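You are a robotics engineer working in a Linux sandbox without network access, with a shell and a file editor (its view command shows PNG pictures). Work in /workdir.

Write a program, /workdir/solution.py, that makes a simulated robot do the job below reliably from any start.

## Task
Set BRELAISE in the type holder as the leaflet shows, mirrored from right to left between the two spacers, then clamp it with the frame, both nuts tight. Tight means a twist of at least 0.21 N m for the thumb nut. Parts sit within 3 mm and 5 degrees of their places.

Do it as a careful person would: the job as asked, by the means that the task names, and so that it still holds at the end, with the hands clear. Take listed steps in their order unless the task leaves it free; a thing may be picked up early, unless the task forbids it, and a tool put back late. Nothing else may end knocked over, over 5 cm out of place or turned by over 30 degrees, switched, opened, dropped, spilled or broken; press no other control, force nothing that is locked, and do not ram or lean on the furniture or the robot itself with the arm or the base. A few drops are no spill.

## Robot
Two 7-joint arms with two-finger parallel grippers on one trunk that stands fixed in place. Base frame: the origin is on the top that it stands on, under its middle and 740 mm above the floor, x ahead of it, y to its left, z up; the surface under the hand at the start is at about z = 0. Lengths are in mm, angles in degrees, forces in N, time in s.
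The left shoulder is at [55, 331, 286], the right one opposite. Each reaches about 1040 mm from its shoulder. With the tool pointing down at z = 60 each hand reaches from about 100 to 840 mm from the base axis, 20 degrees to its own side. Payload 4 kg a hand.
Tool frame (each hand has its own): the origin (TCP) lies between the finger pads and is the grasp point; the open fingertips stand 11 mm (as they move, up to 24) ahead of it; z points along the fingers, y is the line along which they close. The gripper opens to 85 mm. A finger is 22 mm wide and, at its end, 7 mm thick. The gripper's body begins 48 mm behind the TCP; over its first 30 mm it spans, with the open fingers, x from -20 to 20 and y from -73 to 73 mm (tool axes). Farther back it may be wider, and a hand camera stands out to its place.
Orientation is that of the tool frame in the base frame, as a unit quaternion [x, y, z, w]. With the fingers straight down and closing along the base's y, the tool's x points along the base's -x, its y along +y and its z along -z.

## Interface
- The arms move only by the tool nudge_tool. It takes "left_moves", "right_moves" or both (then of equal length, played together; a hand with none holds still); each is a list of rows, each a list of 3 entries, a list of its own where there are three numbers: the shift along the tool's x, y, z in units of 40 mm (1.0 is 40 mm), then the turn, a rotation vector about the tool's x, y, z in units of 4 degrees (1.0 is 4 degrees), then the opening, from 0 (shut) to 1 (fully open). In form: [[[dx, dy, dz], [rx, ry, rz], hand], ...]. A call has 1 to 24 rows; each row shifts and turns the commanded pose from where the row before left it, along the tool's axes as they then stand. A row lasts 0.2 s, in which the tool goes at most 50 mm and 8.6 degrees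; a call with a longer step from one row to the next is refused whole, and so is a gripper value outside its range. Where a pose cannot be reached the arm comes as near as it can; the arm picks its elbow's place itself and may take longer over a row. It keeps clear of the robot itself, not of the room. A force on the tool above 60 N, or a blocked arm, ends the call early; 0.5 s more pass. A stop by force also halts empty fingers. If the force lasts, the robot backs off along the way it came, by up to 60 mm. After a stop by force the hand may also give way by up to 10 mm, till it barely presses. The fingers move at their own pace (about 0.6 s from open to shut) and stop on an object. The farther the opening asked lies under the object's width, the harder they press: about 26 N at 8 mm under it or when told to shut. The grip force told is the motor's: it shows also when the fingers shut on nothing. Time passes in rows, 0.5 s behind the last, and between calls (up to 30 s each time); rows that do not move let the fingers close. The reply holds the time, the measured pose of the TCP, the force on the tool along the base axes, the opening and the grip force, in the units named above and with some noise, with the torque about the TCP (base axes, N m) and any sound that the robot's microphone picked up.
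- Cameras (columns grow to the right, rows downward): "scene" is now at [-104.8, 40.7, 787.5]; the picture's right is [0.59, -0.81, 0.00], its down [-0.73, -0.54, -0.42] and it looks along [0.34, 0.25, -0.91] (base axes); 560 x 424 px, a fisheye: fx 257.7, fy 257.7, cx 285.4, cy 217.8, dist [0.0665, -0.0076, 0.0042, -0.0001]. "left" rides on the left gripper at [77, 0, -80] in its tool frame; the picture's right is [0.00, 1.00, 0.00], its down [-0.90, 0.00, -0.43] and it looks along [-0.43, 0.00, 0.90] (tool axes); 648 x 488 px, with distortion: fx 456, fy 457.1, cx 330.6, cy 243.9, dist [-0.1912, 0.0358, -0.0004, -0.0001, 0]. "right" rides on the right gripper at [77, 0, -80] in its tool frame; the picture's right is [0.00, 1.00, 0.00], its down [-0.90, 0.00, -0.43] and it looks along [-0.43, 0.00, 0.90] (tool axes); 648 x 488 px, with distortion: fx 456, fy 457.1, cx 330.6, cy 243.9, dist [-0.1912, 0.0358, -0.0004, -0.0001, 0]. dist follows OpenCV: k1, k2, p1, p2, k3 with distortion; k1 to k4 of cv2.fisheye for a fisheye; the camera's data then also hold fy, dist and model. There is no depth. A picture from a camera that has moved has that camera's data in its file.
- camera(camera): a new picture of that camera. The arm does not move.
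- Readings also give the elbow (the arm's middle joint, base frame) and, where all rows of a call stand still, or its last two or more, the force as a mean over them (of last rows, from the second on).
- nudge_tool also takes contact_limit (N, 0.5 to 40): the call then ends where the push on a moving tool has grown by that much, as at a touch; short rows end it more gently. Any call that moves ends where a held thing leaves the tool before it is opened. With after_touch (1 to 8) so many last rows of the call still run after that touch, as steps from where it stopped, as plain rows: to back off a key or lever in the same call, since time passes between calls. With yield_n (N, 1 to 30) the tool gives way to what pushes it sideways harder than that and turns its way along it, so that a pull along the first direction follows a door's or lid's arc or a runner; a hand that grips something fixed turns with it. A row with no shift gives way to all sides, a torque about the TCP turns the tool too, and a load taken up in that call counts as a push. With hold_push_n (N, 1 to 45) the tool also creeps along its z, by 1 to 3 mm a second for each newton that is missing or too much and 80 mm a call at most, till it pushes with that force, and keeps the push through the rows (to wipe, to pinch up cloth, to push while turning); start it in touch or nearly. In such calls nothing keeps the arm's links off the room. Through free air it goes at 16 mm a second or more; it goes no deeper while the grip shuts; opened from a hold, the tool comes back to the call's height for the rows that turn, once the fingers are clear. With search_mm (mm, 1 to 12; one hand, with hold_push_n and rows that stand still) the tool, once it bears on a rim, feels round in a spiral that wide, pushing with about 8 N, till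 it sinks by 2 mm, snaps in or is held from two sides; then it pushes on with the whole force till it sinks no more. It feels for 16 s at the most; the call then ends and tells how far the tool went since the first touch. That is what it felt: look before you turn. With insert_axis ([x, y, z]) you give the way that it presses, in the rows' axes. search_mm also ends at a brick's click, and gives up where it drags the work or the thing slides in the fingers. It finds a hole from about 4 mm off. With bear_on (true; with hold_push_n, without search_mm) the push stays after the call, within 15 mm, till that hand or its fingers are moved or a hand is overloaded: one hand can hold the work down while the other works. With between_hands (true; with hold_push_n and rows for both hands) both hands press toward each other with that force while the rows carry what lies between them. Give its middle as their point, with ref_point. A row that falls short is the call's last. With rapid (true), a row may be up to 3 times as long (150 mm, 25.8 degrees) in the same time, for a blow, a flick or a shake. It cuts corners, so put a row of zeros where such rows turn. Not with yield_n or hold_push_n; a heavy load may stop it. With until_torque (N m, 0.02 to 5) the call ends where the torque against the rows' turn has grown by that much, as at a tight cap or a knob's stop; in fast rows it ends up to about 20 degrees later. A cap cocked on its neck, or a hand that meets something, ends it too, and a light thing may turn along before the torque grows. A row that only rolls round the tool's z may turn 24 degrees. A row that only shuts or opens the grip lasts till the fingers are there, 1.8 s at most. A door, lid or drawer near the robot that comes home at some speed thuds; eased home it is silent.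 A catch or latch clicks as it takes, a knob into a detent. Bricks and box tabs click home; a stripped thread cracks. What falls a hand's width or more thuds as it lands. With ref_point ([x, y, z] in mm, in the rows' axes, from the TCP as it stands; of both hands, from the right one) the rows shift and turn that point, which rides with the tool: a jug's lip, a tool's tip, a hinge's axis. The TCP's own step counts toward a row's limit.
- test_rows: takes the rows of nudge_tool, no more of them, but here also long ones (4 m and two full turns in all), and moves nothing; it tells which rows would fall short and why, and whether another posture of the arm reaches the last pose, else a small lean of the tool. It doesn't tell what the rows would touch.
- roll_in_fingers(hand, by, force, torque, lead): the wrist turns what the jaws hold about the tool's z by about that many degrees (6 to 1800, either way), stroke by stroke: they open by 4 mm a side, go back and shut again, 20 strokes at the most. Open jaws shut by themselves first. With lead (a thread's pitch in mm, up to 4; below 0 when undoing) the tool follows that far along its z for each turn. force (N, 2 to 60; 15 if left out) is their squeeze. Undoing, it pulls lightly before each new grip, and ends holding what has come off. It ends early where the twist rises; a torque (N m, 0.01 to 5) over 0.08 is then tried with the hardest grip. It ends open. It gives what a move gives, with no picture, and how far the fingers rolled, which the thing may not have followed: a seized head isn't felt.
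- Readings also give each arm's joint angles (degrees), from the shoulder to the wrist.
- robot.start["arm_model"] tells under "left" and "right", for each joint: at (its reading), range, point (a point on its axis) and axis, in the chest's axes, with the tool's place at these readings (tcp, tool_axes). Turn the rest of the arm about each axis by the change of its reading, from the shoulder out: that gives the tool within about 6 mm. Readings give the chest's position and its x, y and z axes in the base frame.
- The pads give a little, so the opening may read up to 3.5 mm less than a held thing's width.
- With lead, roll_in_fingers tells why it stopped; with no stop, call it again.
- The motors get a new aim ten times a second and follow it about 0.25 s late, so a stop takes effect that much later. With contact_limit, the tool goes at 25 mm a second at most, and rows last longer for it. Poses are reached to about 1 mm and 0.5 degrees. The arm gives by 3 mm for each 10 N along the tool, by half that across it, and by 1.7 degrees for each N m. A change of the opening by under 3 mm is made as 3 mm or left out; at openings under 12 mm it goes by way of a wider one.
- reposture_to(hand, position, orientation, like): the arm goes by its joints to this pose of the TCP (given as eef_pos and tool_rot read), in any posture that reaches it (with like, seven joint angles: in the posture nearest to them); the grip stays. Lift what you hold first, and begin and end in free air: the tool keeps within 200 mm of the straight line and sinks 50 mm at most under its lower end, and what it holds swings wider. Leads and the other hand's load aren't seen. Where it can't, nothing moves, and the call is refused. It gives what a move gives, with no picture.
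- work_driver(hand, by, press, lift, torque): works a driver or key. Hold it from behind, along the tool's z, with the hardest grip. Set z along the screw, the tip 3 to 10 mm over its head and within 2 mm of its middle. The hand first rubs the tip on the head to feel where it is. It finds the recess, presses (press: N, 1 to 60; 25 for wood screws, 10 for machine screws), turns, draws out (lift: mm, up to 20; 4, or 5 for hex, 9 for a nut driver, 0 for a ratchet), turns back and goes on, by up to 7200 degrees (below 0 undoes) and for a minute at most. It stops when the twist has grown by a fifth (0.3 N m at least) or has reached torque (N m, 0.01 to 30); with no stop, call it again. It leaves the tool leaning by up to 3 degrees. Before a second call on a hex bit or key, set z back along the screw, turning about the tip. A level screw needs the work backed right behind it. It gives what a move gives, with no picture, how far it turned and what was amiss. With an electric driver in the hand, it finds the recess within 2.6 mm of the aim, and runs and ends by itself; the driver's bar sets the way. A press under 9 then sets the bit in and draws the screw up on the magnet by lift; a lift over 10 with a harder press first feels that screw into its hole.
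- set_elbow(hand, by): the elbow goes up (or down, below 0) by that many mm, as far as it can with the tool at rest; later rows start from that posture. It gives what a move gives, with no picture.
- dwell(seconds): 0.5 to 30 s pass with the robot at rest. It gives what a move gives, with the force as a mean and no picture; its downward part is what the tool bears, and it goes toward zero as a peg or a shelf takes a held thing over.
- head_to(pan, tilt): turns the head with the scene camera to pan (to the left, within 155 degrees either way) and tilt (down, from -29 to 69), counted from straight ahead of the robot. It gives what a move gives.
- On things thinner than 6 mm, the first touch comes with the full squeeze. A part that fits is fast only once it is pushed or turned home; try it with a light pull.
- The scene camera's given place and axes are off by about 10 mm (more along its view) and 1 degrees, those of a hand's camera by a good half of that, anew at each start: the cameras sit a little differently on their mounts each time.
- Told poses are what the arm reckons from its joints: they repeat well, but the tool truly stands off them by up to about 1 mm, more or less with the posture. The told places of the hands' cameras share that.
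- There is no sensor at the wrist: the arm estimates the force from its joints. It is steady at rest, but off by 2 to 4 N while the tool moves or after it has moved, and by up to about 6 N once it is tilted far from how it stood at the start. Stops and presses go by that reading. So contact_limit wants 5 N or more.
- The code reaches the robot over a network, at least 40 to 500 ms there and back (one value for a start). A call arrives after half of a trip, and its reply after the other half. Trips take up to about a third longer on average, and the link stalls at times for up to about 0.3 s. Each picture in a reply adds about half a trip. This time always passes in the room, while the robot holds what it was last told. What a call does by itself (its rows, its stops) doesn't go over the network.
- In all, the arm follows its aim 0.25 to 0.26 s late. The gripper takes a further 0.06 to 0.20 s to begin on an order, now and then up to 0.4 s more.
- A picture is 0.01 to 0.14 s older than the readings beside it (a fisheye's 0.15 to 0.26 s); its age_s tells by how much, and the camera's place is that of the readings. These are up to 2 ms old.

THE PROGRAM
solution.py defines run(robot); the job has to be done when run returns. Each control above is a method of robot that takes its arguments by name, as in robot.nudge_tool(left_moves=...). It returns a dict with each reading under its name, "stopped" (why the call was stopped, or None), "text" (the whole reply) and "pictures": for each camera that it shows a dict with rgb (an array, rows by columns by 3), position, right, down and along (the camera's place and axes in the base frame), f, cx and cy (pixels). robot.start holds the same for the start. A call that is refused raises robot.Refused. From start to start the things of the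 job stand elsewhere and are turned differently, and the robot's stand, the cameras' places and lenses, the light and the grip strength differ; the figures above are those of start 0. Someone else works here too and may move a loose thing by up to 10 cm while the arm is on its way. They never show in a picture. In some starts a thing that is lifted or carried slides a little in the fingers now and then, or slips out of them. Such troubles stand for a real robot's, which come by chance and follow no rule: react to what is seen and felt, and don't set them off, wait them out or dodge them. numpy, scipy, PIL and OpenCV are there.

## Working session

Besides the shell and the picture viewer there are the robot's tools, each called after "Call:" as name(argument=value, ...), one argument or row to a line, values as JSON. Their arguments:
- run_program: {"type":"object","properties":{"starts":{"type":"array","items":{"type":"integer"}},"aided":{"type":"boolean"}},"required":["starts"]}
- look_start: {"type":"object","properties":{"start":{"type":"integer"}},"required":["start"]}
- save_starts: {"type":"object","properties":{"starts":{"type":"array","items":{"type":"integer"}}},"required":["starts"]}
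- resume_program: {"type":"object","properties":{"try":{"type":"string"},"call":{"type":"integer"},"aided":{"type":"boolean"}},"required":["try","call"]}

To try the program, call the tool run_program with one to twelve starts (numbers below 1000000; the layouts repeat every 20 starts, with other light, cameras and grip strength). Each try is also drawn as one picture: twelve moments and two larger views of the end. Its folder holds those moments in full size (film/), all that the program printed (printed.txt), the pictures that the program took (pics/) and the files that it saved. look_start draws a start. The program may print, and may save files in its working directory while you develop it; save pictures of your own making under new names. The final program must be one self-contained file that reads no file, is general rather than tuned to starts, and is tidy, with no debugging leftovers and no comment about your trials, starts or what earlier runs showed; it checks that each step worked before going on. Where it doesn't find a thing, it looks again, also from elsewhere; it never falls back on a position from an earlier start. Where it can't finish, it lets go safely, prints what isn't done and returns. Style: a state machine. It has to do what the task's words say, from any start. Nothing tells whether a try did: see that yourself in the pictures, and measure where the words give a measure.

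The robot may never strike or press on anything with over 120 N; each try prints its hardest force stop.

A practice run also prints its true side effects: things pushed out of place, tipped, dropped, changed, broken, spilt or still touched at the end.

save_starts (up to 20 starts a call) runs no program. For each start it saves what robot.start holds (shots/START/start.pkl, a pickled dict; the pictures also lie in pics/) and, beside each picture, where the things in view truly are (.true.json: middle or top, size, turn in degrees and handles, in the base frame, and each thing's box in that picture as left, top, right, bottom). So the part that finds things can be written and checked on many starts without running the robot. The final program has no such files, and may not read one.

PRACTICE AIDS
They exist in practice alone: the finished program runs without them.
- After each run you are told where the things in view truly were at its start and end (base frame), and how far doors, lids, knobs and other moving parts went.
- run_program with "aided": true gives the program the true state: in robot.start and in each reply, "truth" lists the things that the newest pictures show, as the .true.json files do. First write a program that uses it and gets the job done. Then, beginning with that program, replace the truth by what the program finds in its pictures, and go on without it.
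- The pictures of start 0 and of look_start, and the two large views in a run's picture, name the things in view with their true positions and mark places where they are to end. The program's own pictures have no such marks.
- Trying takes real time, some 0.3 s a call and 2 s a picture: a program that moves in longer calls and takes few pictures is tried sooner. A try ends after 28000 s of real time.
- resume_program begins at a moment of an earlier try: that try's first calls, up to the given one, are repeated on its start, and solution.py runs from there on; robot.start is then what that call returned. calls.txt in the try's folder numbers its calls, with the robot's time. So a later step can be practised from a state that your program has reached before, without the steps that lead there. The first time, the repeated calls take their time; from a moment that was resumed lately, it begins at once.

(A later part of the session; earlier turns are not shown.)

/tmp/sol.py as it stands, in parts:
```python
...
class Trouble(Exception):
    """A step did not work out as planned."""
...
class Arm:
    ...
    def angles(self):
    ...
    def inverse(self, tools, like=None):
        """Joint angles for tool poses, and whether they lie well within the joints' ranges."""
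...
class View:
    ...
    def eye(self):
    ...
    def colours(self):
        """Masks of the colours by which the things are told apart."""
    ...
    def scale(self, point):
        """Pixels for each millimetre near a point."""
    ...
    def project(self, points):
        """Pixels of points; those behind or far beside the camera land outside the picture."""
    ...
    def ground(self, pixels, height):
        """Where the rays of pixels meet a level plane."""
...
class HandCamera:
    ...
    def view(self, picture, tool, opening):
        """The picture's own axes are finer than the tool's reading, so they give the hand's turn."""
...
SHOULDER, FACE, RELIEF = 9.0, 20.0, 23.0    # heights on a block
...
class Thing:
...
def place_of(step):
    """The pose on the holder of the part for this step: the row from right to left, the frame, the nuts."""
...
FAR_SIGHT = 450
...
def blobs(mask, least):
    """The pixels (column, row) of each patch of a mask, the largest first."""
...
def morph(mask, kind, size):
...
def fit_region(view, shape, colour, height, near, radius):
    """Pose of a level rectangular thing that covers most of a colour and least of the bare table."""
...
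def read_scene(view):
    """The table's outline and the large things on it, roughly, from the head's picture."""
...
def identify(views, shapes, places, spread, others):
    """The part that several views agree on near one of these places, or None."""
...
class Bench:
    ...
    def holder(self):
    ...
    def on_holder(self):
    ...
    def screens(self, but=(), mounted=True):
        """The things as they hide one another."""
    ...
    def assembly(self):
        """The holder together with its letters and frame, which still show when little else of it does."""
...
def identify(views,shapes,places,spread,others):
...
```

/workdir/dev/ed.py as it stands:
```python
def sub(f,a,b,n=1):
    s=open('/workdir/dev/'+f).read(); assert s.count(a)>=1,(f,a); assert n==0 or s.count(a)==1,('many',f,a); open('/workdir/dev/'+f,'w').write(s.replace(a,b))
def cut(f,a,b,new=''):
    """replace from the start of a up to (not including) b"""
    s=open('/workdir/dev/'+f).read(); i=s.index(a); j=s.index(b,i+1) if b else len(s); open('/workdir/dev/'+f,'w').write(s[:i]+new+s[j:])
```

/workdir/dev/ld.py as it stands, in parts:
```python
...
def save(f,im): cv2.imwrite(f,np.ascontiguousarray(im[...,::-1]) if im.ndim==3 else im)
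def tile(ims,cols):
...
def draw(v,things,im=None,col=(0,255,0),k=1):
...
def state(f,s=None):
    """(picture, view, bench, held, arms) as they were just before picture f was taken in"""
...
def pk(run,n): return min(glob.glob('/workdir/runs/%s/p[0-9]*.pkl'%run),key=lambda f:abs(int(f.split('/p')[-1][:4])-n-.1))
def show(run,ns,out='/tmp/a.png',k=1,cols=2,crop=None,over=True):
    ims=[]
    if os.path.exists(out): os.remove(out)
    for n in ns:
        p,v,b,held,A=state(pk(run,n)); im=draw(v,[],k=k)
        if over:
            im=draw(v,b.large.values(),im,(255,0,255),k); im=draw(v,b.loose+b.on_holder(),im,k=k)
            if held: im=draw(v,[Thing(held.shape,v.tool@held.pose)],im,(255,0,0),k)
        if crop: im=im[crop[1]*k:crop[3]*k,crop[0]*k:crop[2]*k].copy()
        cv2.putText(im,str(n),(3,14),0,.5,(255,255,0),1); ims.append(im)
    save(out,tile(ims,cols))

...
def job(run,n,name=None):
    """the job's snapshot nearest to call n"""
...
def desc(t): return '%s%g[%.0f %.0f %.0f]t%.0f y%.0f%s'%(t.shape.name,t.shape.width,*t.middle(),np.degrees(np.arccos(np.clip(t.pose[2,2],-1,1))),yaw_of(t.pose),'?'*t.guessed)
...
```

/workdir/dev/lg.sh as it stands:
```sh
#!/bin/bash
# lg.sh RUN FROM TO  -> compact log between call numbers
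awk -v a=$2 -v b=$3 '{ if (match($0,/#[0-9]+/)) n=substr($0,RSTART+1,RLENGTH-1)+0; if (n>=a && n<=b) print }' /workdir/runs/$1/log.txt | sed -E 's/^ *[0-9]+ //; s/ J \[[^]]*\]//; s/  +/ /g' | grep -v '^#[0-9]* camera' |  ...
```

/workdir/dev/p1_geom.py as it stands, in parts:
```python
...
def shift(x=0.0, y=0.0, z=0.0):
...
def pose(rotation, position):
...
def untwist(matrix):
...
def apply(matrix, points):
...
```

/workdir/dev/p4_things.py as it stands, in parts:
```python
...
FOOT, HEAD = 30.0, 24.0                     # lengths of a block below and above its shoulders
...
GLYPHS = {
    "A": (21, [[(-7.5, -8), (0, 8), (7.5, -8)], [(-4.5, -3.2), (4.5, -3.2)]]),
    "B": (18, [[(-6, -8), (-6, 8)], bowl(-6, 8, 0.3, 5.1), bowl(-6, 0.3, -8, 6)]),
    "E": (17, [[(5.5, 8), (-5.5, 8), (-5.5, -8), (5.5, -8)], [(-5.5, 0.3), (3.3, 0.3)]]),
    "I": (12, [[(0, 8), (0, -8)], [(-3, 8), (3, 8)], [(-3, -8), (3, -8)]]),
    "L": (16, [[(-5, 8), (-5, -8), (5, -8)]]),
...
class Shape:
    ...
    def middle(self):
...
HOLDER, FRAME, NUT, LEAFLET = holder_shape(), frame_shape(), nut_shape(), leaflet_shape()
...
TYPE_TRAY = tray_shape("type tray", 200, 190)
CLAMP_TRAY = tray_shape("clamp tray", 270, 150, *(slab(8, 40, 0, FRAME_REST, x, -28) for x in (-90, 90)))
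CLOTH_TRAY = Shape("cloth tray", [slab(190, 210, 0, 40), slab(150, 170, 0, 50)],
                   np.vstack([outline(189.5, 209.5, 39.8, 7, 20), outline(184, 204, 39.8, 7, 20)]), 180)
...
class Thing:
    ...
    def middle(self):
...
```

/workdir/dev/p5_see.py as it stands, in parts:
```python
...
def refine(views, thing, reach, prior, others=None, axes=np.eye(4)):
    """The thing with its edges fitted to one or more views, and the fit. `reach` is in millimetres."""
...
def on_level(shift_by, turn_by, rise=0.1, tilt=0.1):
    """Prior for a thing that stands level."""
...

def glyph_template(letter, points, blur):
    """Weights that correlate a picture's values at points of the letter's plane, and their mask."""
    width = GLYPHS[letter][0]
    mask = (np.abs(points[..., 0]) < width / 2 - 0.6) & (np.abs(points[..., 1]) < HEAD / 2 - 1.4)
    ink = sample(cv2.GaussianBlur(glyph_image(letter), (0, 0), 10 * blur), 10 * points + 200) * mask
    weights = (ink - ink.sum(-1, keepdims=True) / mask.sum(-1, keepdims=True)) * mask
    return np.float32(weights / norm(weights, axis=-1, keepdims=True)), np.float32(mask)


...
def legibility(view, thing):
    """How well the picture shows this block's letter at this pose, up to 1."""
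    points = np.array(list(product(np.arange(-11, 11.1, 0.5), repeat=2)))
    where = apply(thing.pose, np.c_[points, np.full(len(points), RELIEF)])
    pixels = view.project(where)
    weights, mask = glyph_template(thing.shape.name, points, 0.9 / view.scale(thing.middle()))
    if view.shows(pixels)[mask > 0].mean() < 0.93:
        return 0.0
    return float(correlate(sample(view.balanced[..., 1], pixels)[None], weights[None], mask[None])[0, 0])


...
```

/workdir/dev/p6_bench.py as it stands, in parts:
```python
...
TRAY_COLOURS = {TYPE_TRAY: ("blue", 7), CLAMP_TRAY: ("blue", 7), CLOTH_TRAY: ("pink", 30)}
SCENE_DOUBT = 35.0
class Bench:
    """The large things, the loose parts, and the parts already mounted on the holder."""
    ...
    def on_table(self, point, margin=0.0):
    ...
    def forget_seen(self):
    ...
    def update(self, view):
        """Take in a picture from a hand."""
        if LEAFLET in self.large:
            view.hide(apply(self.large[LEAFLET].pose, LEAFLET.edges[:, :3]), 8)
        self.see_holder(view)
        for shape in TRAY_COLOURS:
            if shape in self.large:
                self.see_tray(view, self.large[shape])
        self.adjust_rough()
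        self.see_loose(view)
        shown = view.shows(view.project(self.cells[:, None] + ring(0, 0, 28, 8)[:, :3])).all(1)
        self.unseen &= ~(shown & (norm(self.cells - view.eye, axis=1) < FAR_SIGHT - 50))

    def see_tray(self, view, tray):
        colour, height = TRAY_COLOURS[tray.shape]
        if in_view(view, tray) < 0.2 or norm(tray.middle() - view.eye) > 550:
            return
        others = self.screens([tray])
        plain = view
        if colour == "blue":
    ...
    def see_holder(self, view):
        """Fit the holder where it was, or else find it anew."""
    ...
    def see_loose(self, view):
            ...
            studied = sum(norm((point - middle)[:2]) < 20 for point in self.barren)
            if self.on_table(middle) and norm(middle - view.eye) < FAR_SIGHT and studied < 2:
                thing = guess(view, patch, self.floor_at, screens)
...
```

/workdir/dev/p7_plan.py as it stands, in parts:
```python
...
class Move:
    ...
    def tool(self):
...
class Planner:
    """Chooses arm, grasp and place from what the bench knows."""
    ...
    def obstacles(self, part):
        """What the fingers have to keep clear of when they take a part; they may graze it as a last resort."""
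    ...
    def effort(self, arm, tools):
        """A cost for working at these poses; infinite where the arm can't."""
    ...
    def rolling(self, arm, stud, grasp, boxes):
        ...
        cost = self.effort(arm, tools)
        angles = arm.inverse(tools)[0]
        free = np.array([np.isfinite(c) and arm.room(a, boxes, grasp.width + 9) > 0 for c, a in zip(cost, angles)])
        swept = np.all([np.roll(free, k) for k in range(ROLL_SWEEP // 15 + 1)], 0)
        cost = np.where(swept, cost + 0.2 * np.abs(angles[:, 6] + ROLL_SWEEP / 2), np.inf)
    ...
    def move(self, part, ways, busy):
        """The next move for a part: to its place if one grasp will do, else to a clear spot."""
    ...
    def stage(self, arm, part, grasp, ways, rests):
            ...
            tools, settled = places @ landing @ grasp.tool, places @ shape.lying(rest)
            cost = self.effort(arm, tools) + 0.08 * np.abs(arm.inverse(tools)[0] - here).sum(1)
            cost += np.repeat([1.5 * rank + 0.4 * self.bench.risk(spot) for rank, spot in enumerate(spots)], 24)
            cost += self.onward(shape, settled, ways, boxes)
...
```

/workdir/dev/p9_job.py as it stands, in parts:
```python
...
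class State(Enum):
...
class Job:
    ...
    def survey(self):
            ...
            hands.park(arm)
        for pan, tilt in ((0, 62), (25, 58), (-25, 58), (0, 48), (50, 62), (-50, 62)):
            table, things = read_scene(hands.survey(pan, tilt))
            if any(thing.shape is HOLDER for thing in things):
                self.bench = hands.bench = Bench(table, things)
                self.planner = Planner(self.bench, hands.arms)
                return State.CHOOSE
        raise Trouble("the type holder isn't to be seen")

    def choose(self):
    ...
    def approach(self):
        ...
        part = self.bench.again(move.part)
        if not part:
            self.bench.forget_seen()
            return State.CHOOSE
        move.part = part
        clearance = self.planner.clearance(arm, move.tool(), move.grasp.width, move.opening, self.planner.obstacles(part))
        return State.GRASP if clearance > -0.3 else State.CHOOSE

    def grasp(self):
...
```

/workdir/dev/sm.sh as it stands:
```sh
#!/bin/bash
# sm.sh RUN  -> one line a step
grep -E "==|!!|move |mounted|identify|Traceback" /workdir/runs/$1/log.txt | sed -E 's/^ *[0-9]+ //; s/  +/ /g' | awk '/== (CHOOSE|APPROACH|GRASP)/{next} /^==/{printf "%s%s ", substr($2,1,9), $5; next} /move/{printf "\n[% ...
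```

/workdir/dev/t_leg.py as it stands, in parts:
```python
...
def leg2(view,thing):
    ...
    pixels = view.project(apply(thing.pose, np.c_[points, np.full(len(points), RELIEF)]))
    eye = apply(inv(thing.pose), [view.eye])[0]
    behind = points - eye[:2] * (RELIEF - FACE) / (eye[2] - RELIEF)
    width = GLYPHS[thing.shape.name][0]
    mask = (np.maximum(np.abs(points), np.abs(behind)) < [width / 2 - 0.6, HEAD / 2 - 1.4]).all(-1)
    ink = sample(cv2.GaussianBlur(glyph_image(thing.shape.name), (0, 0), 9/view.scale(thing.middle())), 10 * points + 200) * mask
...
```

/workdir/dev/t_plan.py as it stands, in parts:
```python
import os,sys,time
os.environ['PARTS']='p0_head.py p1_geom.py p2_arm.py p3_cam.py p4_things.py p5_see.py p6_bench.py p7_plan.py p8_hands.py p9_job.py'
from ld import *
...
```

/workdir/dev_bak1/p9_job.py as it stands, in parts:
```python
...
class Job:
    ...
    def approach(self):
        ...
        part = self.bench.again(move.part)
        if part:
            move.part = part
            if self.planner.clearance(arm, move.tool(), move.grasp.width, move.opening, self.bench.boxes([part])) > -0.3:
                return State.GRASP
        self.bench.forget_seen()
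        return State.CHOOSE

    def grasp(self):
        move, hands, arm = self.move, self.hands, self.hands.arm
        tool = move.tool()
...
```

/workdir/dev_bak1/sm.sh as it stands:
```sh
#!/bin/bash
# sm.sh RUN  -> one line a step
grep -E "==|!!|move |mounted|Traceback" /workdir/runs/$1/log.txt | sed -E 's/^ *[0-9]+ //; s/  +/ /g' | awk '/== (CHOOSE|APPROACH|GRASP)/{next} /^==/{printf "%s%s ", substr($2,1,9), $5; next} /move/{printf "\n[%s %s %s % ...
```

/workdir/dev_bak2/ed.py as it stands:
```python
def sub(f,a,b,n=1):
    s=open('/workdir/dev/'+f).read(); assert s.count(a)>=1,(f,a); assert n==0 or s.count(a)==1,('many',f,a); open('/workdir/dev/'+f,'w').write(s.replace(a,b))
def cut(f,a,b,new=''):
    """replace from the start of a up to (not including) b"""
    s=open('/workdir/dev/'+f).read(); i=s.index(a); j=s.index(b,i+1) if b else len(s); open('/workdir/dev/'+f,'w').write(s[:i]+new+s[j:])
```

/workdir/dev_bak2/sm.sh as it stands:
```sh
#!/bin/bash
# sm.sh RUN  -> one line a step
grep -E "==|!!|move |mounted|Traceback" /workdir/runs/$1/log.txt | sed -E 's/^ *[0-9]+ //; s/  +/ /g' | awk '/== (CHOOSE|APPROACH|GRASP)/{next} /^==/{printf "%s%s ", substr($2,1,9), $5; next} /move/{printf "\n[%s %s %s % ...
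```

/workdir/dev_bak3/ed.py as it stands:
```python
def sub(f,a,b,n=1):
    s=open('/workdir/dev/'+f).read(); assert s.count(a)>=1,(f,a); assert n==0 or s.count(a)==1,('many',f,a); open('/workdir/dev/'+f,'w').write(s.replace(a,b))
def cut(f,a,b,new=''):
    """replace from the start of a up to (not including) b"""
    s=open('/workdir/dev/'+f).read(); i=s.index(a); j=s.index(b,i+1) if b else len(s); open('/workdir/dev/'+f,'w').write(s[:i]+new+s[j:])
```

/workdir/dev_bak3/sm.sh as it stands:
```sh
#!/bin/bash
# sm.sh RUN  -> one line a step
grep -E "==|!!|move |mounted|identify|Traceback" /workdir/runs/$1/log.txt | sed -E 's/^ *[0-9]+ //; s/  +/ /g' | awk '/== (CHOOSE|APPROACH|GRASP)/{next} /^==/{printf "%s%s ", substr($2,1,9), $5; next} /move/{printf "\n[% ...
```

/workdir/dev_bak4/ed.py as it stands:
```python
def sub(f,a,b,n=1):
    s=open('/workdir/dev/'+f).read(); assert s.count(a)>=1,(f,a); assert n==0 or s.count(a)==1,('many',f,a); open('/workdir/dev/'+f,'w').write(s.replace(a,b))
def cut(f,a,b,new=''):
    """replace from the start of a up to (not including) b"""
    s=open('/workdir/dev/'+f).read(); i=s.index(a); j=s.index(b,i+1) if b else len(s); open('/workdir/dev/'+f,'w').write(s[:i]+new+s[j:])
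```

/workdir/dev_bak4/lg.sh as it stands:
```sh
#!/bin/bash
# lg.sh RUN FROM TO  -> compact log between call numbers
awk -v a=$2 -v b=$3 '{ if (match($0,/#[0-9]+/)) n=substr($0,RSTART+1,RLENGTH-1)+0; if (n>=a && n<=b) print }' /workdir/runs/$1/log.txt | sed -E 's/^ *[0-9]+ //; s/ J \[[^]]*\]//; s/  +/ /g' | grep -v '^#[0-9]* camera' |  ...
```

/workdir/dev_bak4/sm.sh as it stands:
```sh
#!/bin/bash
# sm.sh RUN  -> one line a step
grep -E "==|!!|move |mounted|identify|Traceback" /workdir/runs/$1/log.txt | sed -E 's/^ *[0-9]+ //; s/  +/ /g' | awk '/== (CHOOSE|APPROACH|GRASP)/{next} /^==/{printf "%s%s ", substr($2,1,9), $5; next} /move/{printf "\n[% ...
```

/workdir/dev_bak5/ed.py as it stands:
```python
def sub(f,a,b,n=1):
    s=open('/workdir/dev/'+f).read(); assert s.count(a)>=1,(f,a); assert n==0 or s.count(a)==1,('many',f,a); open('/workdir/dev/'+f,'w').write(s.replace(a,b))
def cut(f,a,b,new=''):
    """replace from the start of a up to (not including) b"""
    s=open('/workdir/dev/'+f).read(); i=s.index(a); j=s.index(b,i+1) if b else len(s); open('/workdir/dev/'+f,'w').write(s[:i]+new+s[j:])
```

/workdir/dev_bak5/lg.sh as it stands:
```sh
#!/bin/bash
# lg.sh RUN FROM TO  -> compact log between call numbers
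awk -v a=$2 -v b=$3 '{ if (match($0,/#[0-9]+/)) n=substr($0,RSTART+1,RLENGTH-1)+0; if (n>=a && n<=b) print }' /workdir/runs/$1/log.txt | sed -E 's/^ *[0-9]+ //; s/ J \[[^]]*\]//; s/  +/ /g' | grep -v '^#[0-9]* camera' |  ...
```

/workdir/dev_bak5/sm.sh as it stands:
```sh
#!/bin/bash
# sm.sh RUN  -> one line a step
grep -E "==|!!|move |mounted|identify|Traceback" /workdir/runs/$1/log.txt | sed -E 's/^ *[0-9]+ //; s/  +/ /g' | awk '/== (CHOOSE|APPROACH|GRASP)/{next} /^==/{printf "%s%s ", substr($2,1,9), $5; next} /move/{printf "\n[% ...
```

```bash
cd /workdir/dev; python - <<'E'
from ed import *
sub('t_leg.py','''    behind = points - eye[:2] * (RELIEF - FACE) / (eye[2] - RELIEF)
''','''    behind = points - np.clip(eye[:2] * (RELIEF - FACE) / (eye[2] - RELIEF),-1.6,1.6)
''')
E
time timeout 570 python t_leg.py
```

```text
504
near 260
[[0.79 0.82 0.86 0.92 0.96 0.98 0.98 0.99]
 [0.86 0.86 0.9  0.95 0.98 0.98 0.99 0.99]
 [0.   0.   0.   0.   0.65 0.74 0.81 0.84]
 [0.   0.   0.   0.   0.66 0.75 0.82 0.85]]
far 244
[[0.68 0.72 0.79 0.86 0.94 0.97 0.98 0.98]
 [0.86 0.86 0.88 0.91 0.96 0.98 0.98 0.99]
 [0.   0.   0.   0.03 0.64 0.75 0.81 0.82]
 [0.   0.   0.   0.03 0.66 0.77 0.81 0.82]]
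[('022_start60/p0095_left', 'E', 352, 0.68, 0.86, 0.51, 0.69), ('022_start60/p0095_left', 'E', 352, 0.72, 0.86, 0.52, 0.69), ('023_start80/p0041_left', 'P', 172, 0.83, 0.86, 0.49, 0.48), ('023_start82/p0142_left', 'P', 197, 0.83, 0.86, 0.59, 0.63), ('022_start60/p0281_left', 'P', 341, 0.85, 0.87, 0.71, 0.72), ('022_start63/p0039_left', 'P', 194, 0.82, 0.87, 0.54, 0.51), ('022_start72/p0028_left', 'S', 302, 0.86, 0.87, 0.65, 0.66), ('023_start80/p0029_left', 'A', 305, 0.73, 0.88, 0.19, 0.2), ('022_start60/p0281_left', 'T', 411, 0.87, 0.88, 0.24, 0.26), ('022_start72/p0273_left', 'P', 183, 0.85, 0.88, 0.49, 0.52), ('022_start78/p0033_left', 'I', 271, 0.87, 0.89, 0, 0), ('022_start60/p0038_left', 'A', 281, 0.82, 0.89, 0.13, 0.09)]
[('022_start70/p0071_left', 'R', 176, 0.96, 0.96, 0.84, 0.85), ('022_start60/p0291_left', 'P', 315, 0.86, 0.9, 0.74, 0.77), ('022_start76/p0071_left', 'R', 396, 0.92, 0.94, 0.78, 0.8), ('022_start72/p0091_left', 'R', 262, 0.94, 0.94, 0.81, 0.8), ('022_start72/p0028_left', 'R', 222, 0.94, 0.95, 0.79, 0.81)]
('023_start80/p0409_righ', 'S', 177, 0.79, 0.95, 0.62, 0.7)
real	1m2.772s
user	1m58.178s
sys	0m4.632s
```

```bash
cd /workdir/dev; python - <<'E'
from ed import *
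sub('p5_see.py','''def glyph_template(letter, points, blur):
    """Weights that correlate a picture's values at points of the letter's plane, and their mask."""
    width = GLYPHS[letter][0]
    mask = (np.abs(points[..., 0]) < width / 2 - 0.6) & (np.abs(points[..., 1]) < HEAD / 2 - 1.4)
''','''def glyph_template(letter, points, blur, parallax=0.0):
    """Weights that correlate a picture's values at points of the letter's plane, and their mask."""
    face = [GLYPHS[letter][0] / 2 - 0.6, HEAD / 2 - 1.4]
    mask = (np.maximum(np.abs(points), np.abs(points - parallax)) < face).all(-1)
''')
sub('p5_see.py','''    weights, mask = glyph_template(thing.shape.name, points, 0.9 / view.scale(thing.middle()))
''','''    eye = apply(inv(thing.pose), [view.eye])[0]
    parallax = np.clip(eye[:2] * (RELIEF - FACE) / (eye[2] - RELIEF), -1.6, 1.6)
    weights, mask = glyph_template(thing.shape.name, points, 0.9 / view.scale(thing.middle()), parallax)
''')
from t_plan import *
for d in sorted(glob.glob('/workdir/runs/02[0123]_*')):
    try: j=job(d.split('/')[-1],0,'choose')
    except Exception as e: print(d,e); continue
    m=[s.name for s in (HOLDER,LEAFLET,TYPE_TRAY,CLAMP_TRAY,CLOTH_TRAY) if s not in j.bench.large]
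    if m: print(d,m)
E
sed -n '/^def fit_region/,/^def leanings/p' p5_see.py; sed -n '/^LEAFLET\|^CLOTH_TRAY\|^TYPE_TRAY\|^CLAMP_TRAY/p' p4_things.py
```

```text
/workdir/runs/023_start80 ['cloth tray']
def fit_region(view, shape, colour, height, near, radius):
    """Pose of a level rectangular thing that covers most of a colour and least of the bare table."""
    size = np.ptp(shape.corners, axis=0)[:2]
    cell = 2.5
    ticks = np.arange(-1, 1, cell / (radius + norm(size) / 2)) * (radius + norm(size) / 2)
    grid = np.stack([*np.meshgrid(ticks, ticks), np.full((len(ticks),) * 2, height)], -1)
    bare = view.colours["mat"] | view.colours["blue" if colour != "blue" else "table"]
    worth = view.colours[colour] - 1.0 * bare - 0.3 * view.colours["table"] - 0.01 * (view.hidden == 0)
    image = np.float32(view.at(worth, view.project(grid + [*near[:2], 0])))
    beyond = norm(grid[..., :2], axis=-1) > radius
    best = (0.0, None)
    for yaw in range(0, 180, 2):
        spin = cv2.getRotationMatrix2D((len(ticks) / 2,) * 2, yaw, 1)
        score = cv2.blur(cv2.warpAffine(image, spin, image.shape), tuple(np.rint(size / cell).astype(int)))
        row, column = np.unravel_index(np.where(beyond, -1, score).argmax(), score.shape)
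        if score[row, column] > best[0]:
            best = (score[row, column], Thing(shape, flat(*near[:2], 0, yaw) @ shift(ticks[column], ticks[row])))
    return best


def find_holder(view, mask):
    """Score and pose of the holder, found by its orange handle within a mask."""
    best = (0.0, None)
    least = 250 * (view.focal[0] / view.eye[2]) ** 2
    for patch in blobs(morph(view.colours["orange"] & mask, cv2.MORPH_CLOSE, 5), least)[:14]:
        handle, length, _ = rectangle(view.ground(patch, HANDLE_HEIGHT))
        for side in (-90, 90) if abs(length - 67) < 3 + 4 / view.scale(handle[:3, 3]) else ():
            poses = handle @ turn(Z, side + np.arange(-15, 15.1, 0.75)) @ shift(y=-HANDLE_PLACE)
            score, where = search(view, HOLDER, poses, 3.5, 1.1)
            best = max(best, (score, Thing(HOLDER, where)), key=first_of)
    return best


def find_leaflet(view):
    printed = (cv2.blur(np.minimum(view.steps.max(0) * 2, 1), (25, 25)) > 0.5)
    paper = printed & (cv2.blur(view.balanced[..., 0], (25, 25)) > 0.75)
    best = (0.1, None)
    for x, y in product(range(400, 720, 70), range(-700, 701, 70)):
        if view.at(paper, view.project([x - 25, y, 130])):
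            poses = [flat(x, y, 0, yaw) for yaw in range(-126, -53, 6)]
            rough = Thing(LEAFLET, search(view, LEAFLET, poses, 52, 10)[1])
            score, where = search(view, LEAFLET, turned(rough, range(-4, 5, 2)), 12, 4)
            best = max(best, (score, Thing(LEAFLET, where)), key=first_of)
    if best[1]:
        where = refine(view, best[1], 8, on_level(15, 3, 8, 0.7))[0].pose
        return Thing(LEAFLET, flat(*where[:2, 3], 0, yaw_of(where)))
    return None


def read_scene(view):
    """The table's outline and the large things on it, roughly, from the head's picture."""
    near = view.project(list(product(range(-40, 620, 12), range(-420, 421, 12), [0])))
    view.white = np.float32(table_colour(sample(view.rgb, near[view.shows(near)])))
    leaflet = find_leaflet(view)
    if leaflet:
        view.hide(apply(leaflet.pose, LEAFLET.edges[:, :3]), 2)
    bare = [view.ground(patch, 0)[:, :2]
            for patch in blobs(morph(view.colours["table"] | view.colours["mat"], cv2.MORPH_OPEN, 7), 150)]
    bare = np.vstack([patch for patch in bare if (np.abs(patch - [250, 0]) < [300, 520]).all(1).any()])
    table = cv2.convexHull(np.float32(bare[(np.abs(bare - [300, 0]) < [480, 950]).all(1)]))[:, 0]
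    on_table = view.cover(np.c_[table, 0 * table[:, 0]], 4) > 0

    def places(colour, height, least):
        mask = morph(morph(view.colours[colour] & on_table, cv2.MORPH_OPEN, 3), cv2.MORPH_CLOSE, 9)
        return [view.ground(patch, height).mean(0) for patch in blobs(mask, least)]

    found = [leaflet, find_holder(view, on_table)[1]]
    found += [fit_region(view, CLOTH_TRAY, "pink", 30, place, 110)[1] for place in places("pink", 30, 40)[:1]]
    trays, frames = places("blue", 8, 400)[:2], places("red", 22, 50)[:1]
    for place in trays:
        shape = CLAMP_TRAY if any(norm(place - frame) < 130 for frame in frames) else TYPE_TRAY
        tray = fit_region(view, shape, "blue", 8, place, 70)[1]
        if tray and shape is CLAMP_TRAY and apply(inv(tray.pose), frames)[0, 1] > 0:
            tray.pose = tray.pose @ turn(Z, 180)
        found.append(tray)
    return table, [thing for thing in found if thing]


BLOCK_RESTS = [np.eye(4), turn(Y, 90), turn(X, END_LEAN), turn(X, 180)]
RIM_LEAN = turn(X, 21)  # a block with one end on a rim
NUT_RESTS = [np.eye(4), turn(Y, 90), turn(Y, 180)]


def leanings(shape):
TYPE_TRAY = tray_shape("type tray", 200, 190)
CLAMP_TRAY = tray_shape("clamp tray", 270, 150, *(slab(8, 40, 0, FRAME_REST, x, -28) for x in (-90, 90)))
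CLOTH_TRAY = Shape("cloth tray", [slab(190, 210, 0, 40), slab(150, 170, 0, 50)],
```

```bash
cd /workdir/dev; python - <<'E'
from ed import *
sub('p6_bench.py','''        self.see_holder(view)
        for shape in TRAY_COLOURS:
''','''        self.see_holder(view)
        if CLOTH_TRAY not in self.large:
            self.find_cloth(view)
        for shape in TRAY_COLOURS:
''')
sub('p6_bench.py','''    def see_tray(self, view, tray):
''','''    def find_cloth(self, view):
        """Take in the cloth's tray, which an arm may have hidden from the head."""
        for patch in blobs(morph(view.colours["pink"], cv2.MORPH_OPEN, 7), 2500 * (view.focal[0] / view.eye[2]) ** 2)[:1]:
            middle = view.ground(patch, 30).mean(0)
            score, tray = fit_region(view, CLOTH_TRAY, "pink", 30, middle, 110)
            if score > 0.1 and self.on_table(middle) and norm(middle - view.eye) < 550:
                self.large[CLOTH_TRAY] = replace(tray, doubt=SCENE_DOUBT)

    def see_tray(self, view, tray):
''')
sub('p6_bench.py','''            if self.on_table(middle) and norm(middle - view.eye) < FAR_SIGHT and studied < 2:''','''            if self.on_table(middle, 30) and norm(middle - view.eye) < FAR_SIGHT and studied < 2:''')
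sub('p9_job.py','''        for pan, tilt in ((0, 62), (25, 58), (-25, 58), (0, 48), (50, 62), (-50, 62)):
            table, things = read_scene(hands.survey(pan, tilt))
            if any(thing.shape is HOLDER for thing in things):
                self.bench = hands.bench = Bench(table, things)
                self.planner = Planner(self.bench, hands.arms)
                return State.CHOOSE
        raise Trouble("the type holder isn't to be seen")
''','''        tables, found = [], {}
        for pan, tilt in ((0, 62), (25, 58), (-25, 58), (0, 48), (50, 62), (-50, 62)):
            table, things = read_scene(hands.survey(pan, tilt))
            tables.append(table)
            found = {**{thing.shape: thing for thing in things}, **found}
            if found.keys() >= {HOLDER, LEAFLET, *TRAY_COLOURS}:
                break
        if HOLDER not in found:
            raise Trouble("the type holder isn't to be seen")
        self.bench = hands.bench = Bench(tables[0], found.values())
        self.planner = Planner(self.bench, hands.arms)
        return State.CHOOSE
''')
sub('p9_job.py','''        if not part:
            self.bench.forget_seen()
            return State.CHOOSE
        move.part = part
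        clearance = self.planner.clearance(arm, move.tool(), move.grasp.width, move.opening, self.planner.obstacles(part))
        return State.GRASP if clearance > -0.3 else State.CHOOSE
''','''        if part:
            move.part, boxes = part, self.planner.obstacles(part)
            if self.planner.clearance(arm, move.tool(), move.grasp.width, move.opening, boxes) > -0.3:
                return State.GRASP
        else:
            self.bench.forget_seen()
        self.planner.failed += self.trying
        return State.CHOOSE
''')
sub('p7_plan.py','''            cost = self.effort(arm, tools) + 0.08 * np.abs(arm.inverse(tools)[0] - here).sum(1)
''','''            angles = arm.inverse(tools)[0]
            cost = self.effort(arm, tools) + 0.08 * np.abs(angles - here).sum(1) + 40 * (angles[:, 5] * here[5] < 0)
''')
from t_plan import *
for f in sorted(glob.glob('/workdir/runs/023_start80/p0[012]*t.pkl'))[:60:2]+sorted(glob.glob('/workdir/runs/023_start8[135]/p0[0-3]*t.pkl'))[::14]:
    p,v,b,held,A=state(f); old=b.large.pop(CLOTH_TRAY,None)
    b.find_cloth(v)
    if CLOTH_TRAY in b.large:
        t=b.large[CLOTH_TRAY]; a=desc(t); b.see_tray(v,t); print(f[18:34],a,'->',desc(t),t.doubt, old and desc(old))
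E
```

```text
start80/p0257_le cloth tray0[243 733 25]t0 y0 -> cloth tray0[243 733 25]t0 y0 35.0 None
start80/p0268_le cloth tray0[242 737 25]t0 y0 -> cloth tray0[242 737 25]t0 y0 35.0 None
start80/p0278_le cloth tray0[247 738 25]t0 y0 -> cloth tray0[247 738 25]t0 y0 35.0 None
start85/p0022_le cloth tray0[295 326 25]t0 y90 -> cloth tray0[296 315 25]t0 y90 1.0 cloth tray0[284 320 25]t0 y90
```

```bash
cd /workdir/dev; cat > st.sh <<'E'
#!/bin/bash
# st.sh TAG -> counts of states, failed identifications, NO checks
cd /workdir/runs; for r in $1_start*; do echo -n "$r "; awk '/== /{c[$3]++} /identify.*-> None/{n++} /mounted .* NO/{m=m " " $3} END{printf "search %d study %d(none %d) appr %d grasp %d down %d insp %d tight %d NO:%s\n", c["SEARCH"],c["STUDY"],n,c["APPROACH"],c["GRASP"],c["SET_DOWN"],c["INSPECT"],c["TIGHTEN"],m}' $r/log.txt; done
E
chmod +x st.sh; ./st.sh 023; ./sm.sh 023_start83 700 | tail -4 | cut -c1-700
```

```text
023_start80 search 50 study 6(none 0) appr 73 grasp 25 down 9 insp 2 tight 7 NO: spacer
023_start81 search 5 study 7(none 2) appr 17 grasp 17 down 5 insp 3 tight 8 NO:
023_start82 search 3 study 5(none 1) appr 16 grasp 16 down 2 insp 1 tight 9 NO:
023_start83 search 0 study 6(none 2) appr 17 grasp 17 down 2 insp 3 tight 9 NO: frame
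023_start84 search 3 study 5(none 0) appr 16 grasp 16 down 4 insp 1 tight 9 NO:
023_start85 search 2 study 5(none 1) appr 15 grasp 15 down 2 insp 1 tight 8 NO:
023_start86 search 1 study 4(none 0) appr 17 grasp 17 down 4 insp 1 tight 9 NO:
023_start87 search 1 study 5(none 0) appr 16 grasp 15 down 2 insp 1 tight 11 NO:
023_start88 search 1 study 4(none 0) appr 14 grasp 14 down 1 insp 4 tight 8 NO: nut nut nut
023_start89 search 1 study 4(none 0) appr 16 grasp 16 down 2 insp 1 tight 8 NO:
023_start90 search 1 study 4(none 0) appr 17 grasp 16 down 3 insp 1 tight 9 NO:
023_start91 search 0 study 5(none 1) appr 14 grasp 14 down 1 insp 1 tight 8 NO:
[l nut [262.8,-196.86 relay t0c100] SET_DOWN@370 
[r nut [379.7380.37,7.5 M t0c30] START_NUT@388 !! the right hand was stopped: stopped in row 8 (right hand): the held thing left the tool; the commanded pose is now the measured one RECOVER@389 INSPECT@392 {nut [ 0.2 -0.2 -0.3 -0. -0. 0. ]}  identify 12 [194. 25. 35.] -> None TRUE [('letter l', [195.0, 17.0, 28.0], 0)] 4s STUDY@399  identify 1 [353. 90. 0.] -> nut0 [354 89 8] tilt 0 TRUE [('thumb nu', [354.0, 89.0, 8.0], 0)] 1s 
[r nut [354.1689.44,7.5 M t0c0] START_NUT@413 CHECK@422 {nut [-0. 0.3 5.2 -0. -0. -0. ]} TIGHTEN@423 {nut [-0.1 0.3 4.7 0. -0. 0. ]} TIGHTEN@430 {nut [-0.1 0.3 1.7 0. -0. 0. ]} TIGHTEN@438 {nut [-0. 0.3 -0.2 0. -0. 0. ]} TIGHTEN@446 {nut [-0.1 0.4 -0.4 0. -0. 0. ]} TIGHTEN@455 {nut [-0.1 0.3 -0.5 0. -0. 0. ]} TIGHTEN@462 {nut [ 0.2 0. -0.1 0. -0. 0. ]} FINISH@469 
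```

```bash
cd /workdir/dev; ./sm.sh 023_start88 900 | tail -3 | cut -c1-900;  ./sm.sh 023_start83 500 | grep "frame NO"; for r in 88 83 80; do grep -B3 "mounted .* NO" ../runs/023_start$r/log.txt | grep camera | awk '{print $2}' | tr '\n' ' '; done
```

```text
[l nut [379.34-40.49,7.5 M t0c1] START_NUT@292 CHECK@303 {nut [ 0.6 -0.1 4.2 -0. 0. -0. ]} TIGHTEN@304 {nut [-0.6 0. 4.7 0. -0. 0. ]} TIGHTEN@312 {nut NO} INSPECT@322 {nut [-1.8 -0.7 -2. -0. -0. -0. ]} TIGHTEN@330 {nut NO} INSPECT@339 {nut NO} INSPECT@347 {nut [-1.8 -0.4 -1.1 -0. -0. -0. ]} STUDY@357  identify 1 [ 262. -295. 4.] -> nut0 [263 -297 12] tilt 0 TRUE [('thumb nu', [263.0, -297.0, 12.0], 0)] 1s 
[l nut [262.93,-296.81 M t0c0] START_NUT@372 CHECK@383 {nut [ 0.1 0.2 4.6 -0. 0. -0. ]} TIGHTEN@384 {nut [ 0.5 0.1 5. -0. 0. 0. ]} TIGHTEN@392 {nut [ 0.5 0.2 2.1 -0. 0. 0. ]} TIGHTEN@400 {nut [ 0.5 0.2 -0.3 -0. 0. 0. ]} TIGHTEN@410 {nut [ 0.5 0.3 -0.1 -0. 0. 0. ]} TIGHTEN@417 {nut [-0.6 0. -0.3 -0. -0. 0. ]} FINISH@424 

[l frame [192.09,-266.73 M t0c40] LAY_FRAME@272 CHECK@291 {frame NO} INSPECT@292 {frame [-0.6 0.2 -0.4 0.1 0.1 0.2]} STUDY@298  identify 1 [ 263. -277. 4.] -> nut0 [263 -277 12] tilt 0 TRUE [('thumb nu', [263.0, -277.0, 12.0], 0)] 3s 
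#317 #334 #347 #292 #663 
```

```bash
cd /workdir/dev; ./lg.sh 023_start88 311 358 130 | grep -E "holder|mounted|roll|==" | cut -c1-150; python - <<'E'
from t_plan import *
ims=[]
for n in (305,317,325,327,330,334):
    p,v,b,held,A=state(pk('023_start88',n)); b.see_holder(v); t=b.on_holder()[-1]
    c=v.project(t.middle()).astype(int); im=draw(v,[b.holder],None,(255,0,255),2); im=draw(v,b.on_holder()[-2:],im,k=2); x,y=np.clip(c*2,[220,160],[1296-220,976-160]); im=im[y-160:y+160,x-220:x+220].copy(); cv2.putText(im,str(n),(3,14),0,.5,(255,255,0),1); ims.append(im)
    print(n,[(q['name'][:9],q['centre'],q['yaw']) for q in p['truth'] if 'holder' in q['name'] or 'nut' in q['name']], desc(b.holder))
save('/tmp/a.png',tile(ims,3))
E
```

```text
== CHOOSE step 12 @312
== TIGHTEN step 12 @312
 holder [207.19 -80.72] 91.90 d [1.95 0.6 0.11] loose Pn?f?T(s)? h0
 mounted nut NO
#320 t846 roll l 0 {'by': 1440, 'force': 15, 'torque': 0.4, 'lead': 1.0} [204.7, 22.6, 65.2] F [0.9, 0.6, -0.3] w 41.1 STOP the tw
== CHOOSE step 12 @322
== INSPECT step 12 @322
 holder [208.14 -80.18] 91.89 d [ 0.51 -0.96 -0.01] loose Pn?f?T(s)? h4
 holder [208.13 -79.76] 91.71 d [ 0.42 -0. -0.18] loose Pn?f?T(s)? h4
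 holder [208.31 -80.69] 91.74 d [-0.94 -0.15 0.04] loose n?Pf?T(s)? h4
 mounted nut [-1.8 -0.7 -2. -0. -0. -0. ]
== CHOOSE step 12 @330
== TIGHTEN step 12 @330
 holder [207.92 -79.96] 92.00 d [0.74 0.36 0.26] loose Pn?f?T(s)? h4
 mounted nut NO
#337 t905 roll l 0 {'by': 1440, 'force': 15, 'torque': 0.4, 'lead': 1.0} [205.0, 22.7, 62.5] F [0.3, 0.9, -0.7] w 41.1 STOP the tw
== CHOOSE step 12 @339
== INSPECT step 12 @339
 holder [207.67 -80.7 ] 92.03 d [-0.73 0.28 0.03] loose Pn?f?T(s)? h4
 holder [208.32 -79.84] 91.93 d [ 0.84 -0.68 -0.1 ] loose Pn?f?T(s)? h5
 holder [207.98 -80.21] 91.92 d [-0.36 0.36 -0.01] loose n?Pf?T(s)? h5
 mounted nut NO
== CHOOSE step 12 @347
== INSPECT step 12 @347
 holder [208.06 -79.76] 91.90 d [ 0.45 -0.1 -0.02] loose Pn?f?T(s)? h5
 holder [208.66 -80.16] 91.89 d [-0.43 -0.59 -0.01] loose Pn?f?T(s)? h5
 holder [208.6 -80.29] 91.65 d [-0.12 0.07 -0.24] loose n?Pf?T(s)? h6
 mounted nut [-1.8 -0.4 -1.1 -0. -0. -0. ]
== CHOOSE step 12 @357
== STUDY step 12 @357
305 [('type hold', [169.0, -84.0, 22.0], 92.0), ('thumb nut', [263.0, -297.0, 12.0], -90.0), ('thumb nut', [205.0, 23.0, 44.0], 34.0)] holder0[168 -85 22]t0 y92
317 [('type hold', [169.0, -84.0, 22.0], 92.0), ('thumb nut', [263.0, -297.0, 12.0], -90.0), ('thumb nut', [205.0, 23.0, 42.0], 83.0)] holder0[167 -82 22]t0 y92
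325 [('type hold', [169.0, -84.0, 22.0], 92.0), ('thumb nut', [263.0, -297.0, 12.0], -90.0), ('thumb nut', [205.0, 23.0, 40.0], 41.0)] holder0[168 -82 22]t0 y92
327 [('type hold', [169.0, -84.0, 22.0], 92.0), ('thumb nut', [263.0, -297.0, 12.0], -90.0), ('thumb nut', [205.0, 23.0, 40.0], 41.0)] holder0[168 -81 22]t0 y92
330 [('type hold', [169.0, -84.0, 22.0], 92.0), ('thumb nut', [263.0, -297.0, 12.0], -90.0), ('thumb nut', [205.0, 23.0, 40.0], 41.0)] holder0[168 -82 22]t0 y92
334 [('type hold', [169.0, -84.0, 22.0], 92.0), ('thumb nut', [263.0, -297.0, 12.0], -90.0), ('thumb nut', [205.0, 23.0, 40.0], 41.0)] holder0[168 -81 22]t0 y92
```

View /tmp/a.png

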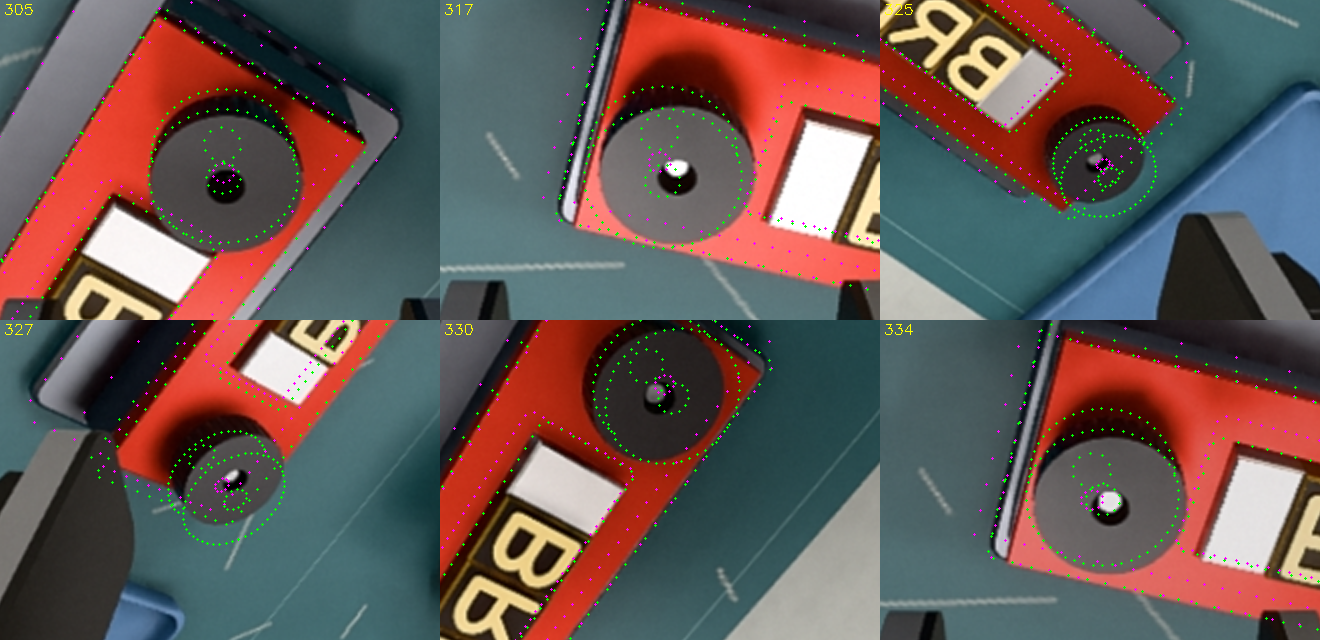

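```bash
cd /workdir/dev; python - <<'E'
from t_plan import *
ims=[]
for n in (317,325):
    p,v,b,held,A=state(pk('023_start88',n)); H0=b.holder.pose.copy(); b.see_holder(v); t=b.on_holder()[-1]
    sh=b.assembly(); others=b.screens([b.holder],mounted=False)
    print([(m.shape.name[0],np.round(untwist(inv(place_of(i).pose)@m.pose)[[0,1,2,5]],1).tolist()) for i,m in enumerate(b.mounted)]) if n==317 else 0
    for dx in np.arange(-4,4.1,1):
        seen,fit=refine(v,Thing(sh,b.holder.pose@shift(dx)),1.5,on_level(1.5,.6,.4),others)
        print(n,dx,untwist(inv(b.holder.pose)@seen.pose),'%.2f'%fit.matched,fit.spread[:2],fit.shown)
    ims.append(draw(v,[Thing(sh,b.holder.pose)],k=1))
save('/tmp/a.png',tile(ims,2))
E
sed -n 1,85p p5_see.py | sed -n '/^def seen_edges/,/^def silhouette/p'
```

```text
[('s', [-0.2, 0.1, -0.0, -0.5]), ('B', [0.1, -0.0, 0.0, -0.3]), ('R', [-0.1, -0.4, -0.0, -0.1]), ('E', [0.1, -0.1, -0.0, 0.2]), ('L', [0.1, 0.0, 0.0, -0.4]), ('A', [0.2, 0.2, -0.0, -0.1]), ('I', [0.2, 0.1, 0.0, 0.8]), ('S', [0.4, -0.4, -0.0, -1.5]), ('E', [0.6, 0.1, 0.0, 0.1]), ('s', [0.7, -0.4, -0.1, -0.0]), ('f', [0.0, -0.0, -0.1, -0.1]), ('n', [-0.6, 0.0, 4.7, 0.0])]
317 -4.0 [-2.53 -0.17  1.67  0.1  -0.25 -0.11] 0.92 [0.04 0.07] 541
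317 -3.0 [-2.43 -0.21  1.77  0.1  -0.28 -0.13] 0.93 [0.04 0.06] 541
317 -2.0 [-2.36 -0.24  1.83  0.11 -0.3  -0.14] 0.94 [0.03 0.06] 541
317 -1.0 [ 0.26 -0.11  1.49  0.12 -0.09 -0.02] 0.68 [0.04 0.07] 554
317 0.0 [ 0.29 -0.12  1.51  0.12 -0.1  -0.02] 0.69 [0.04 0.07] 554
317 1.0 [ 0.46 -0.17  1.64  0.11 -0.17 -0.06] 0.72 [0.04 0.05] 554
317 2.0 [ 2.34 -0.24  1.81  0.11 -0.23 -0.08] 0.54 [0.05 0.1 ] 556
317 3.0 [ 3.68 -0.4   2.17  0.07 -0.05  0.01] 0.50 [0.05 0.1 ] 566
317 4.0 [ 4.78 -0.38  2.11  0.1  -0.05  0.02] 0.48 [0.05 0.1 ] 570
325 -4.0 [-3.2  -0.01 -0.43 -0.22  0.05 -0.04] 0.86 [0.03 0.03] 760
325 -3.0 [-3.2  -0.01 -0.43 -0.22  0.05 -0.04] 0.86 [0.03 0.03] 760
325 -2.0 [-3.2  -0.01 -0.43 -0.22  0.05 -0.04] 0.86 [0.03 0.03] 760
325 -1.0 [ 0.04  0.   -0.51 -0.03 -0.01  0.05] 0.59 [0.04 0.05] 760
325 0.0 [ 0.07 -0.01 -0.59 -0.02 -0.02  0.05] 0.59 [0.04 0.05] 760
325 1.0 [ 0.1  -0.02 -0.67  0.01 -0.02  0.06] 0.59 [0.04 0.05] 760
325 2.0 [ 1.85 -0.44 -2.12  0.06  0.03  0.1 ] 0.50 [0.05 0.06] 760
325 3.0 [ 2.37 -0.41 -1.98  0.07  0.02  0.11] 0.51 [0.04 0.06] 760
325 4.0 [ 3.22 -0.26 -1.39  0.08  0.02  0.12] 0.48 [0.05 0.06] 760
def seen_edges(view, shape, where, others=None):
    """Those of a shape's edge points that neither it nor other things hide from the camera."""
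    edges = shape.edges[~shape.solid.hides(shape.edges[:, :3], apply(inv(where), [view.eye])[0])]
    if others is not None:
        edges = edges[~others.hides(apply(where, edges[:, :3]), view.eye)]
    return edges


def edge_scores(view, shape, poses, offsets, axes, step, others):
    """For each pose and each offset along the axes, how plainly the picture shows the shape's edges there."""
    worth = view.worth(round(1.2 * step * view.scale(apply(poses[0], [shape.middle])[0])) / 2)
    rows, columns = view.hidden.shape
    scores = np.zeros((len(poses), len(offsets)))
    for k, where in enumerate(poses):
        edges = placed(where, seen_edges(view, shape, where, others))
        if len(edges) < 10:
            continue
        pixels, ahead, *moved = view.project(edges[:, :3] + np.stack(np.broadcast_arrays(0, edges[:, 3:], *axes)))
        side = np.rint(np.arctan2(*(ahead - pixels).T * [[1], [-1]]) * 8 / np.pi).astype(int) % 8
        column, row = np.rint(pixels + np.tensordot(offsets, moved - pixels, 1)).astype(int).transpose(2, 0, 1)
        scores[k] = worth[side, np.clip(row, 0, rows - 1) * columns + np.clip(column, 0, columns - 1)].mean(1)
    return scores


def search(views, shape, poses, radius, step, axes=LEVEL, others=None):
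    """Score and pose of the best match with the edges in one or more views, of poses shifted along the axes."""
    ticks = np.arange(-(radius // step), radius // step + 1) * step
    offsets = np.array([offset for offset in product(ticks, repeat=len(axes)) if norm(offset) <= radius])
    scores = np.mean([edge_scores(view, shape, poses, offsets, axes, step, others) for view in np.atleast_1d(views)], 0)
    best, offset = np.unravel_index(scores.argmax(), scores.shape)
    return scores.max(), shift(*offsets[offset] @ axes) @ poses[best]


def turned(thing, angles, axis=Z, axes=np.eye(4)):
    """The poses of a thing turned about its middle."""
    pivot = pose(axes[:3, :3], thing.middle())
    return pivot @ turn(axis, angles) @ inv(pivot) @ thing.pose


def refine(views, thing, reach, prior, others=None, axes=np.eye(4)):
    """The thing with its edges fitted to one or more views, and the fit. `reach` is in millimetres."""
    views = np.atleast_1d(views)
    pivot = pose(axes[:3, :3], thing.middle())
    start = inv(pivot) @ thing.pose
    edges = [seen_edges(view, thing.shape, thing.pose, others) for view in views]
    if sum(map(len, edges)) < 10:
        return thing, Fit(np.zeros(6), 0.0, 0, np.array(prior))

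    def model(values):
        errors = np.r_[0, 0, 0, values[6:]].reshape(-1, 3)
        return [(view, placed(shift(*error) @ pivot @ twist(values) @ start, seen))
                for view, seen, error in zip(views, edges, errors)]

    first = max(2.0, reach * views[0].scale(thing.middle()))
    fit = fit_edges(model, [*prior] + [ARM_ERROR] * 3 * (len(views) - 1),
                    np.geomspace(first, 1.5, 3 + (first > 5)).tolist() + [1.5])
    return replace(thing, pose=pivot @ twist(fit.values) @ start), fit


def silhouette(view, thing):
```

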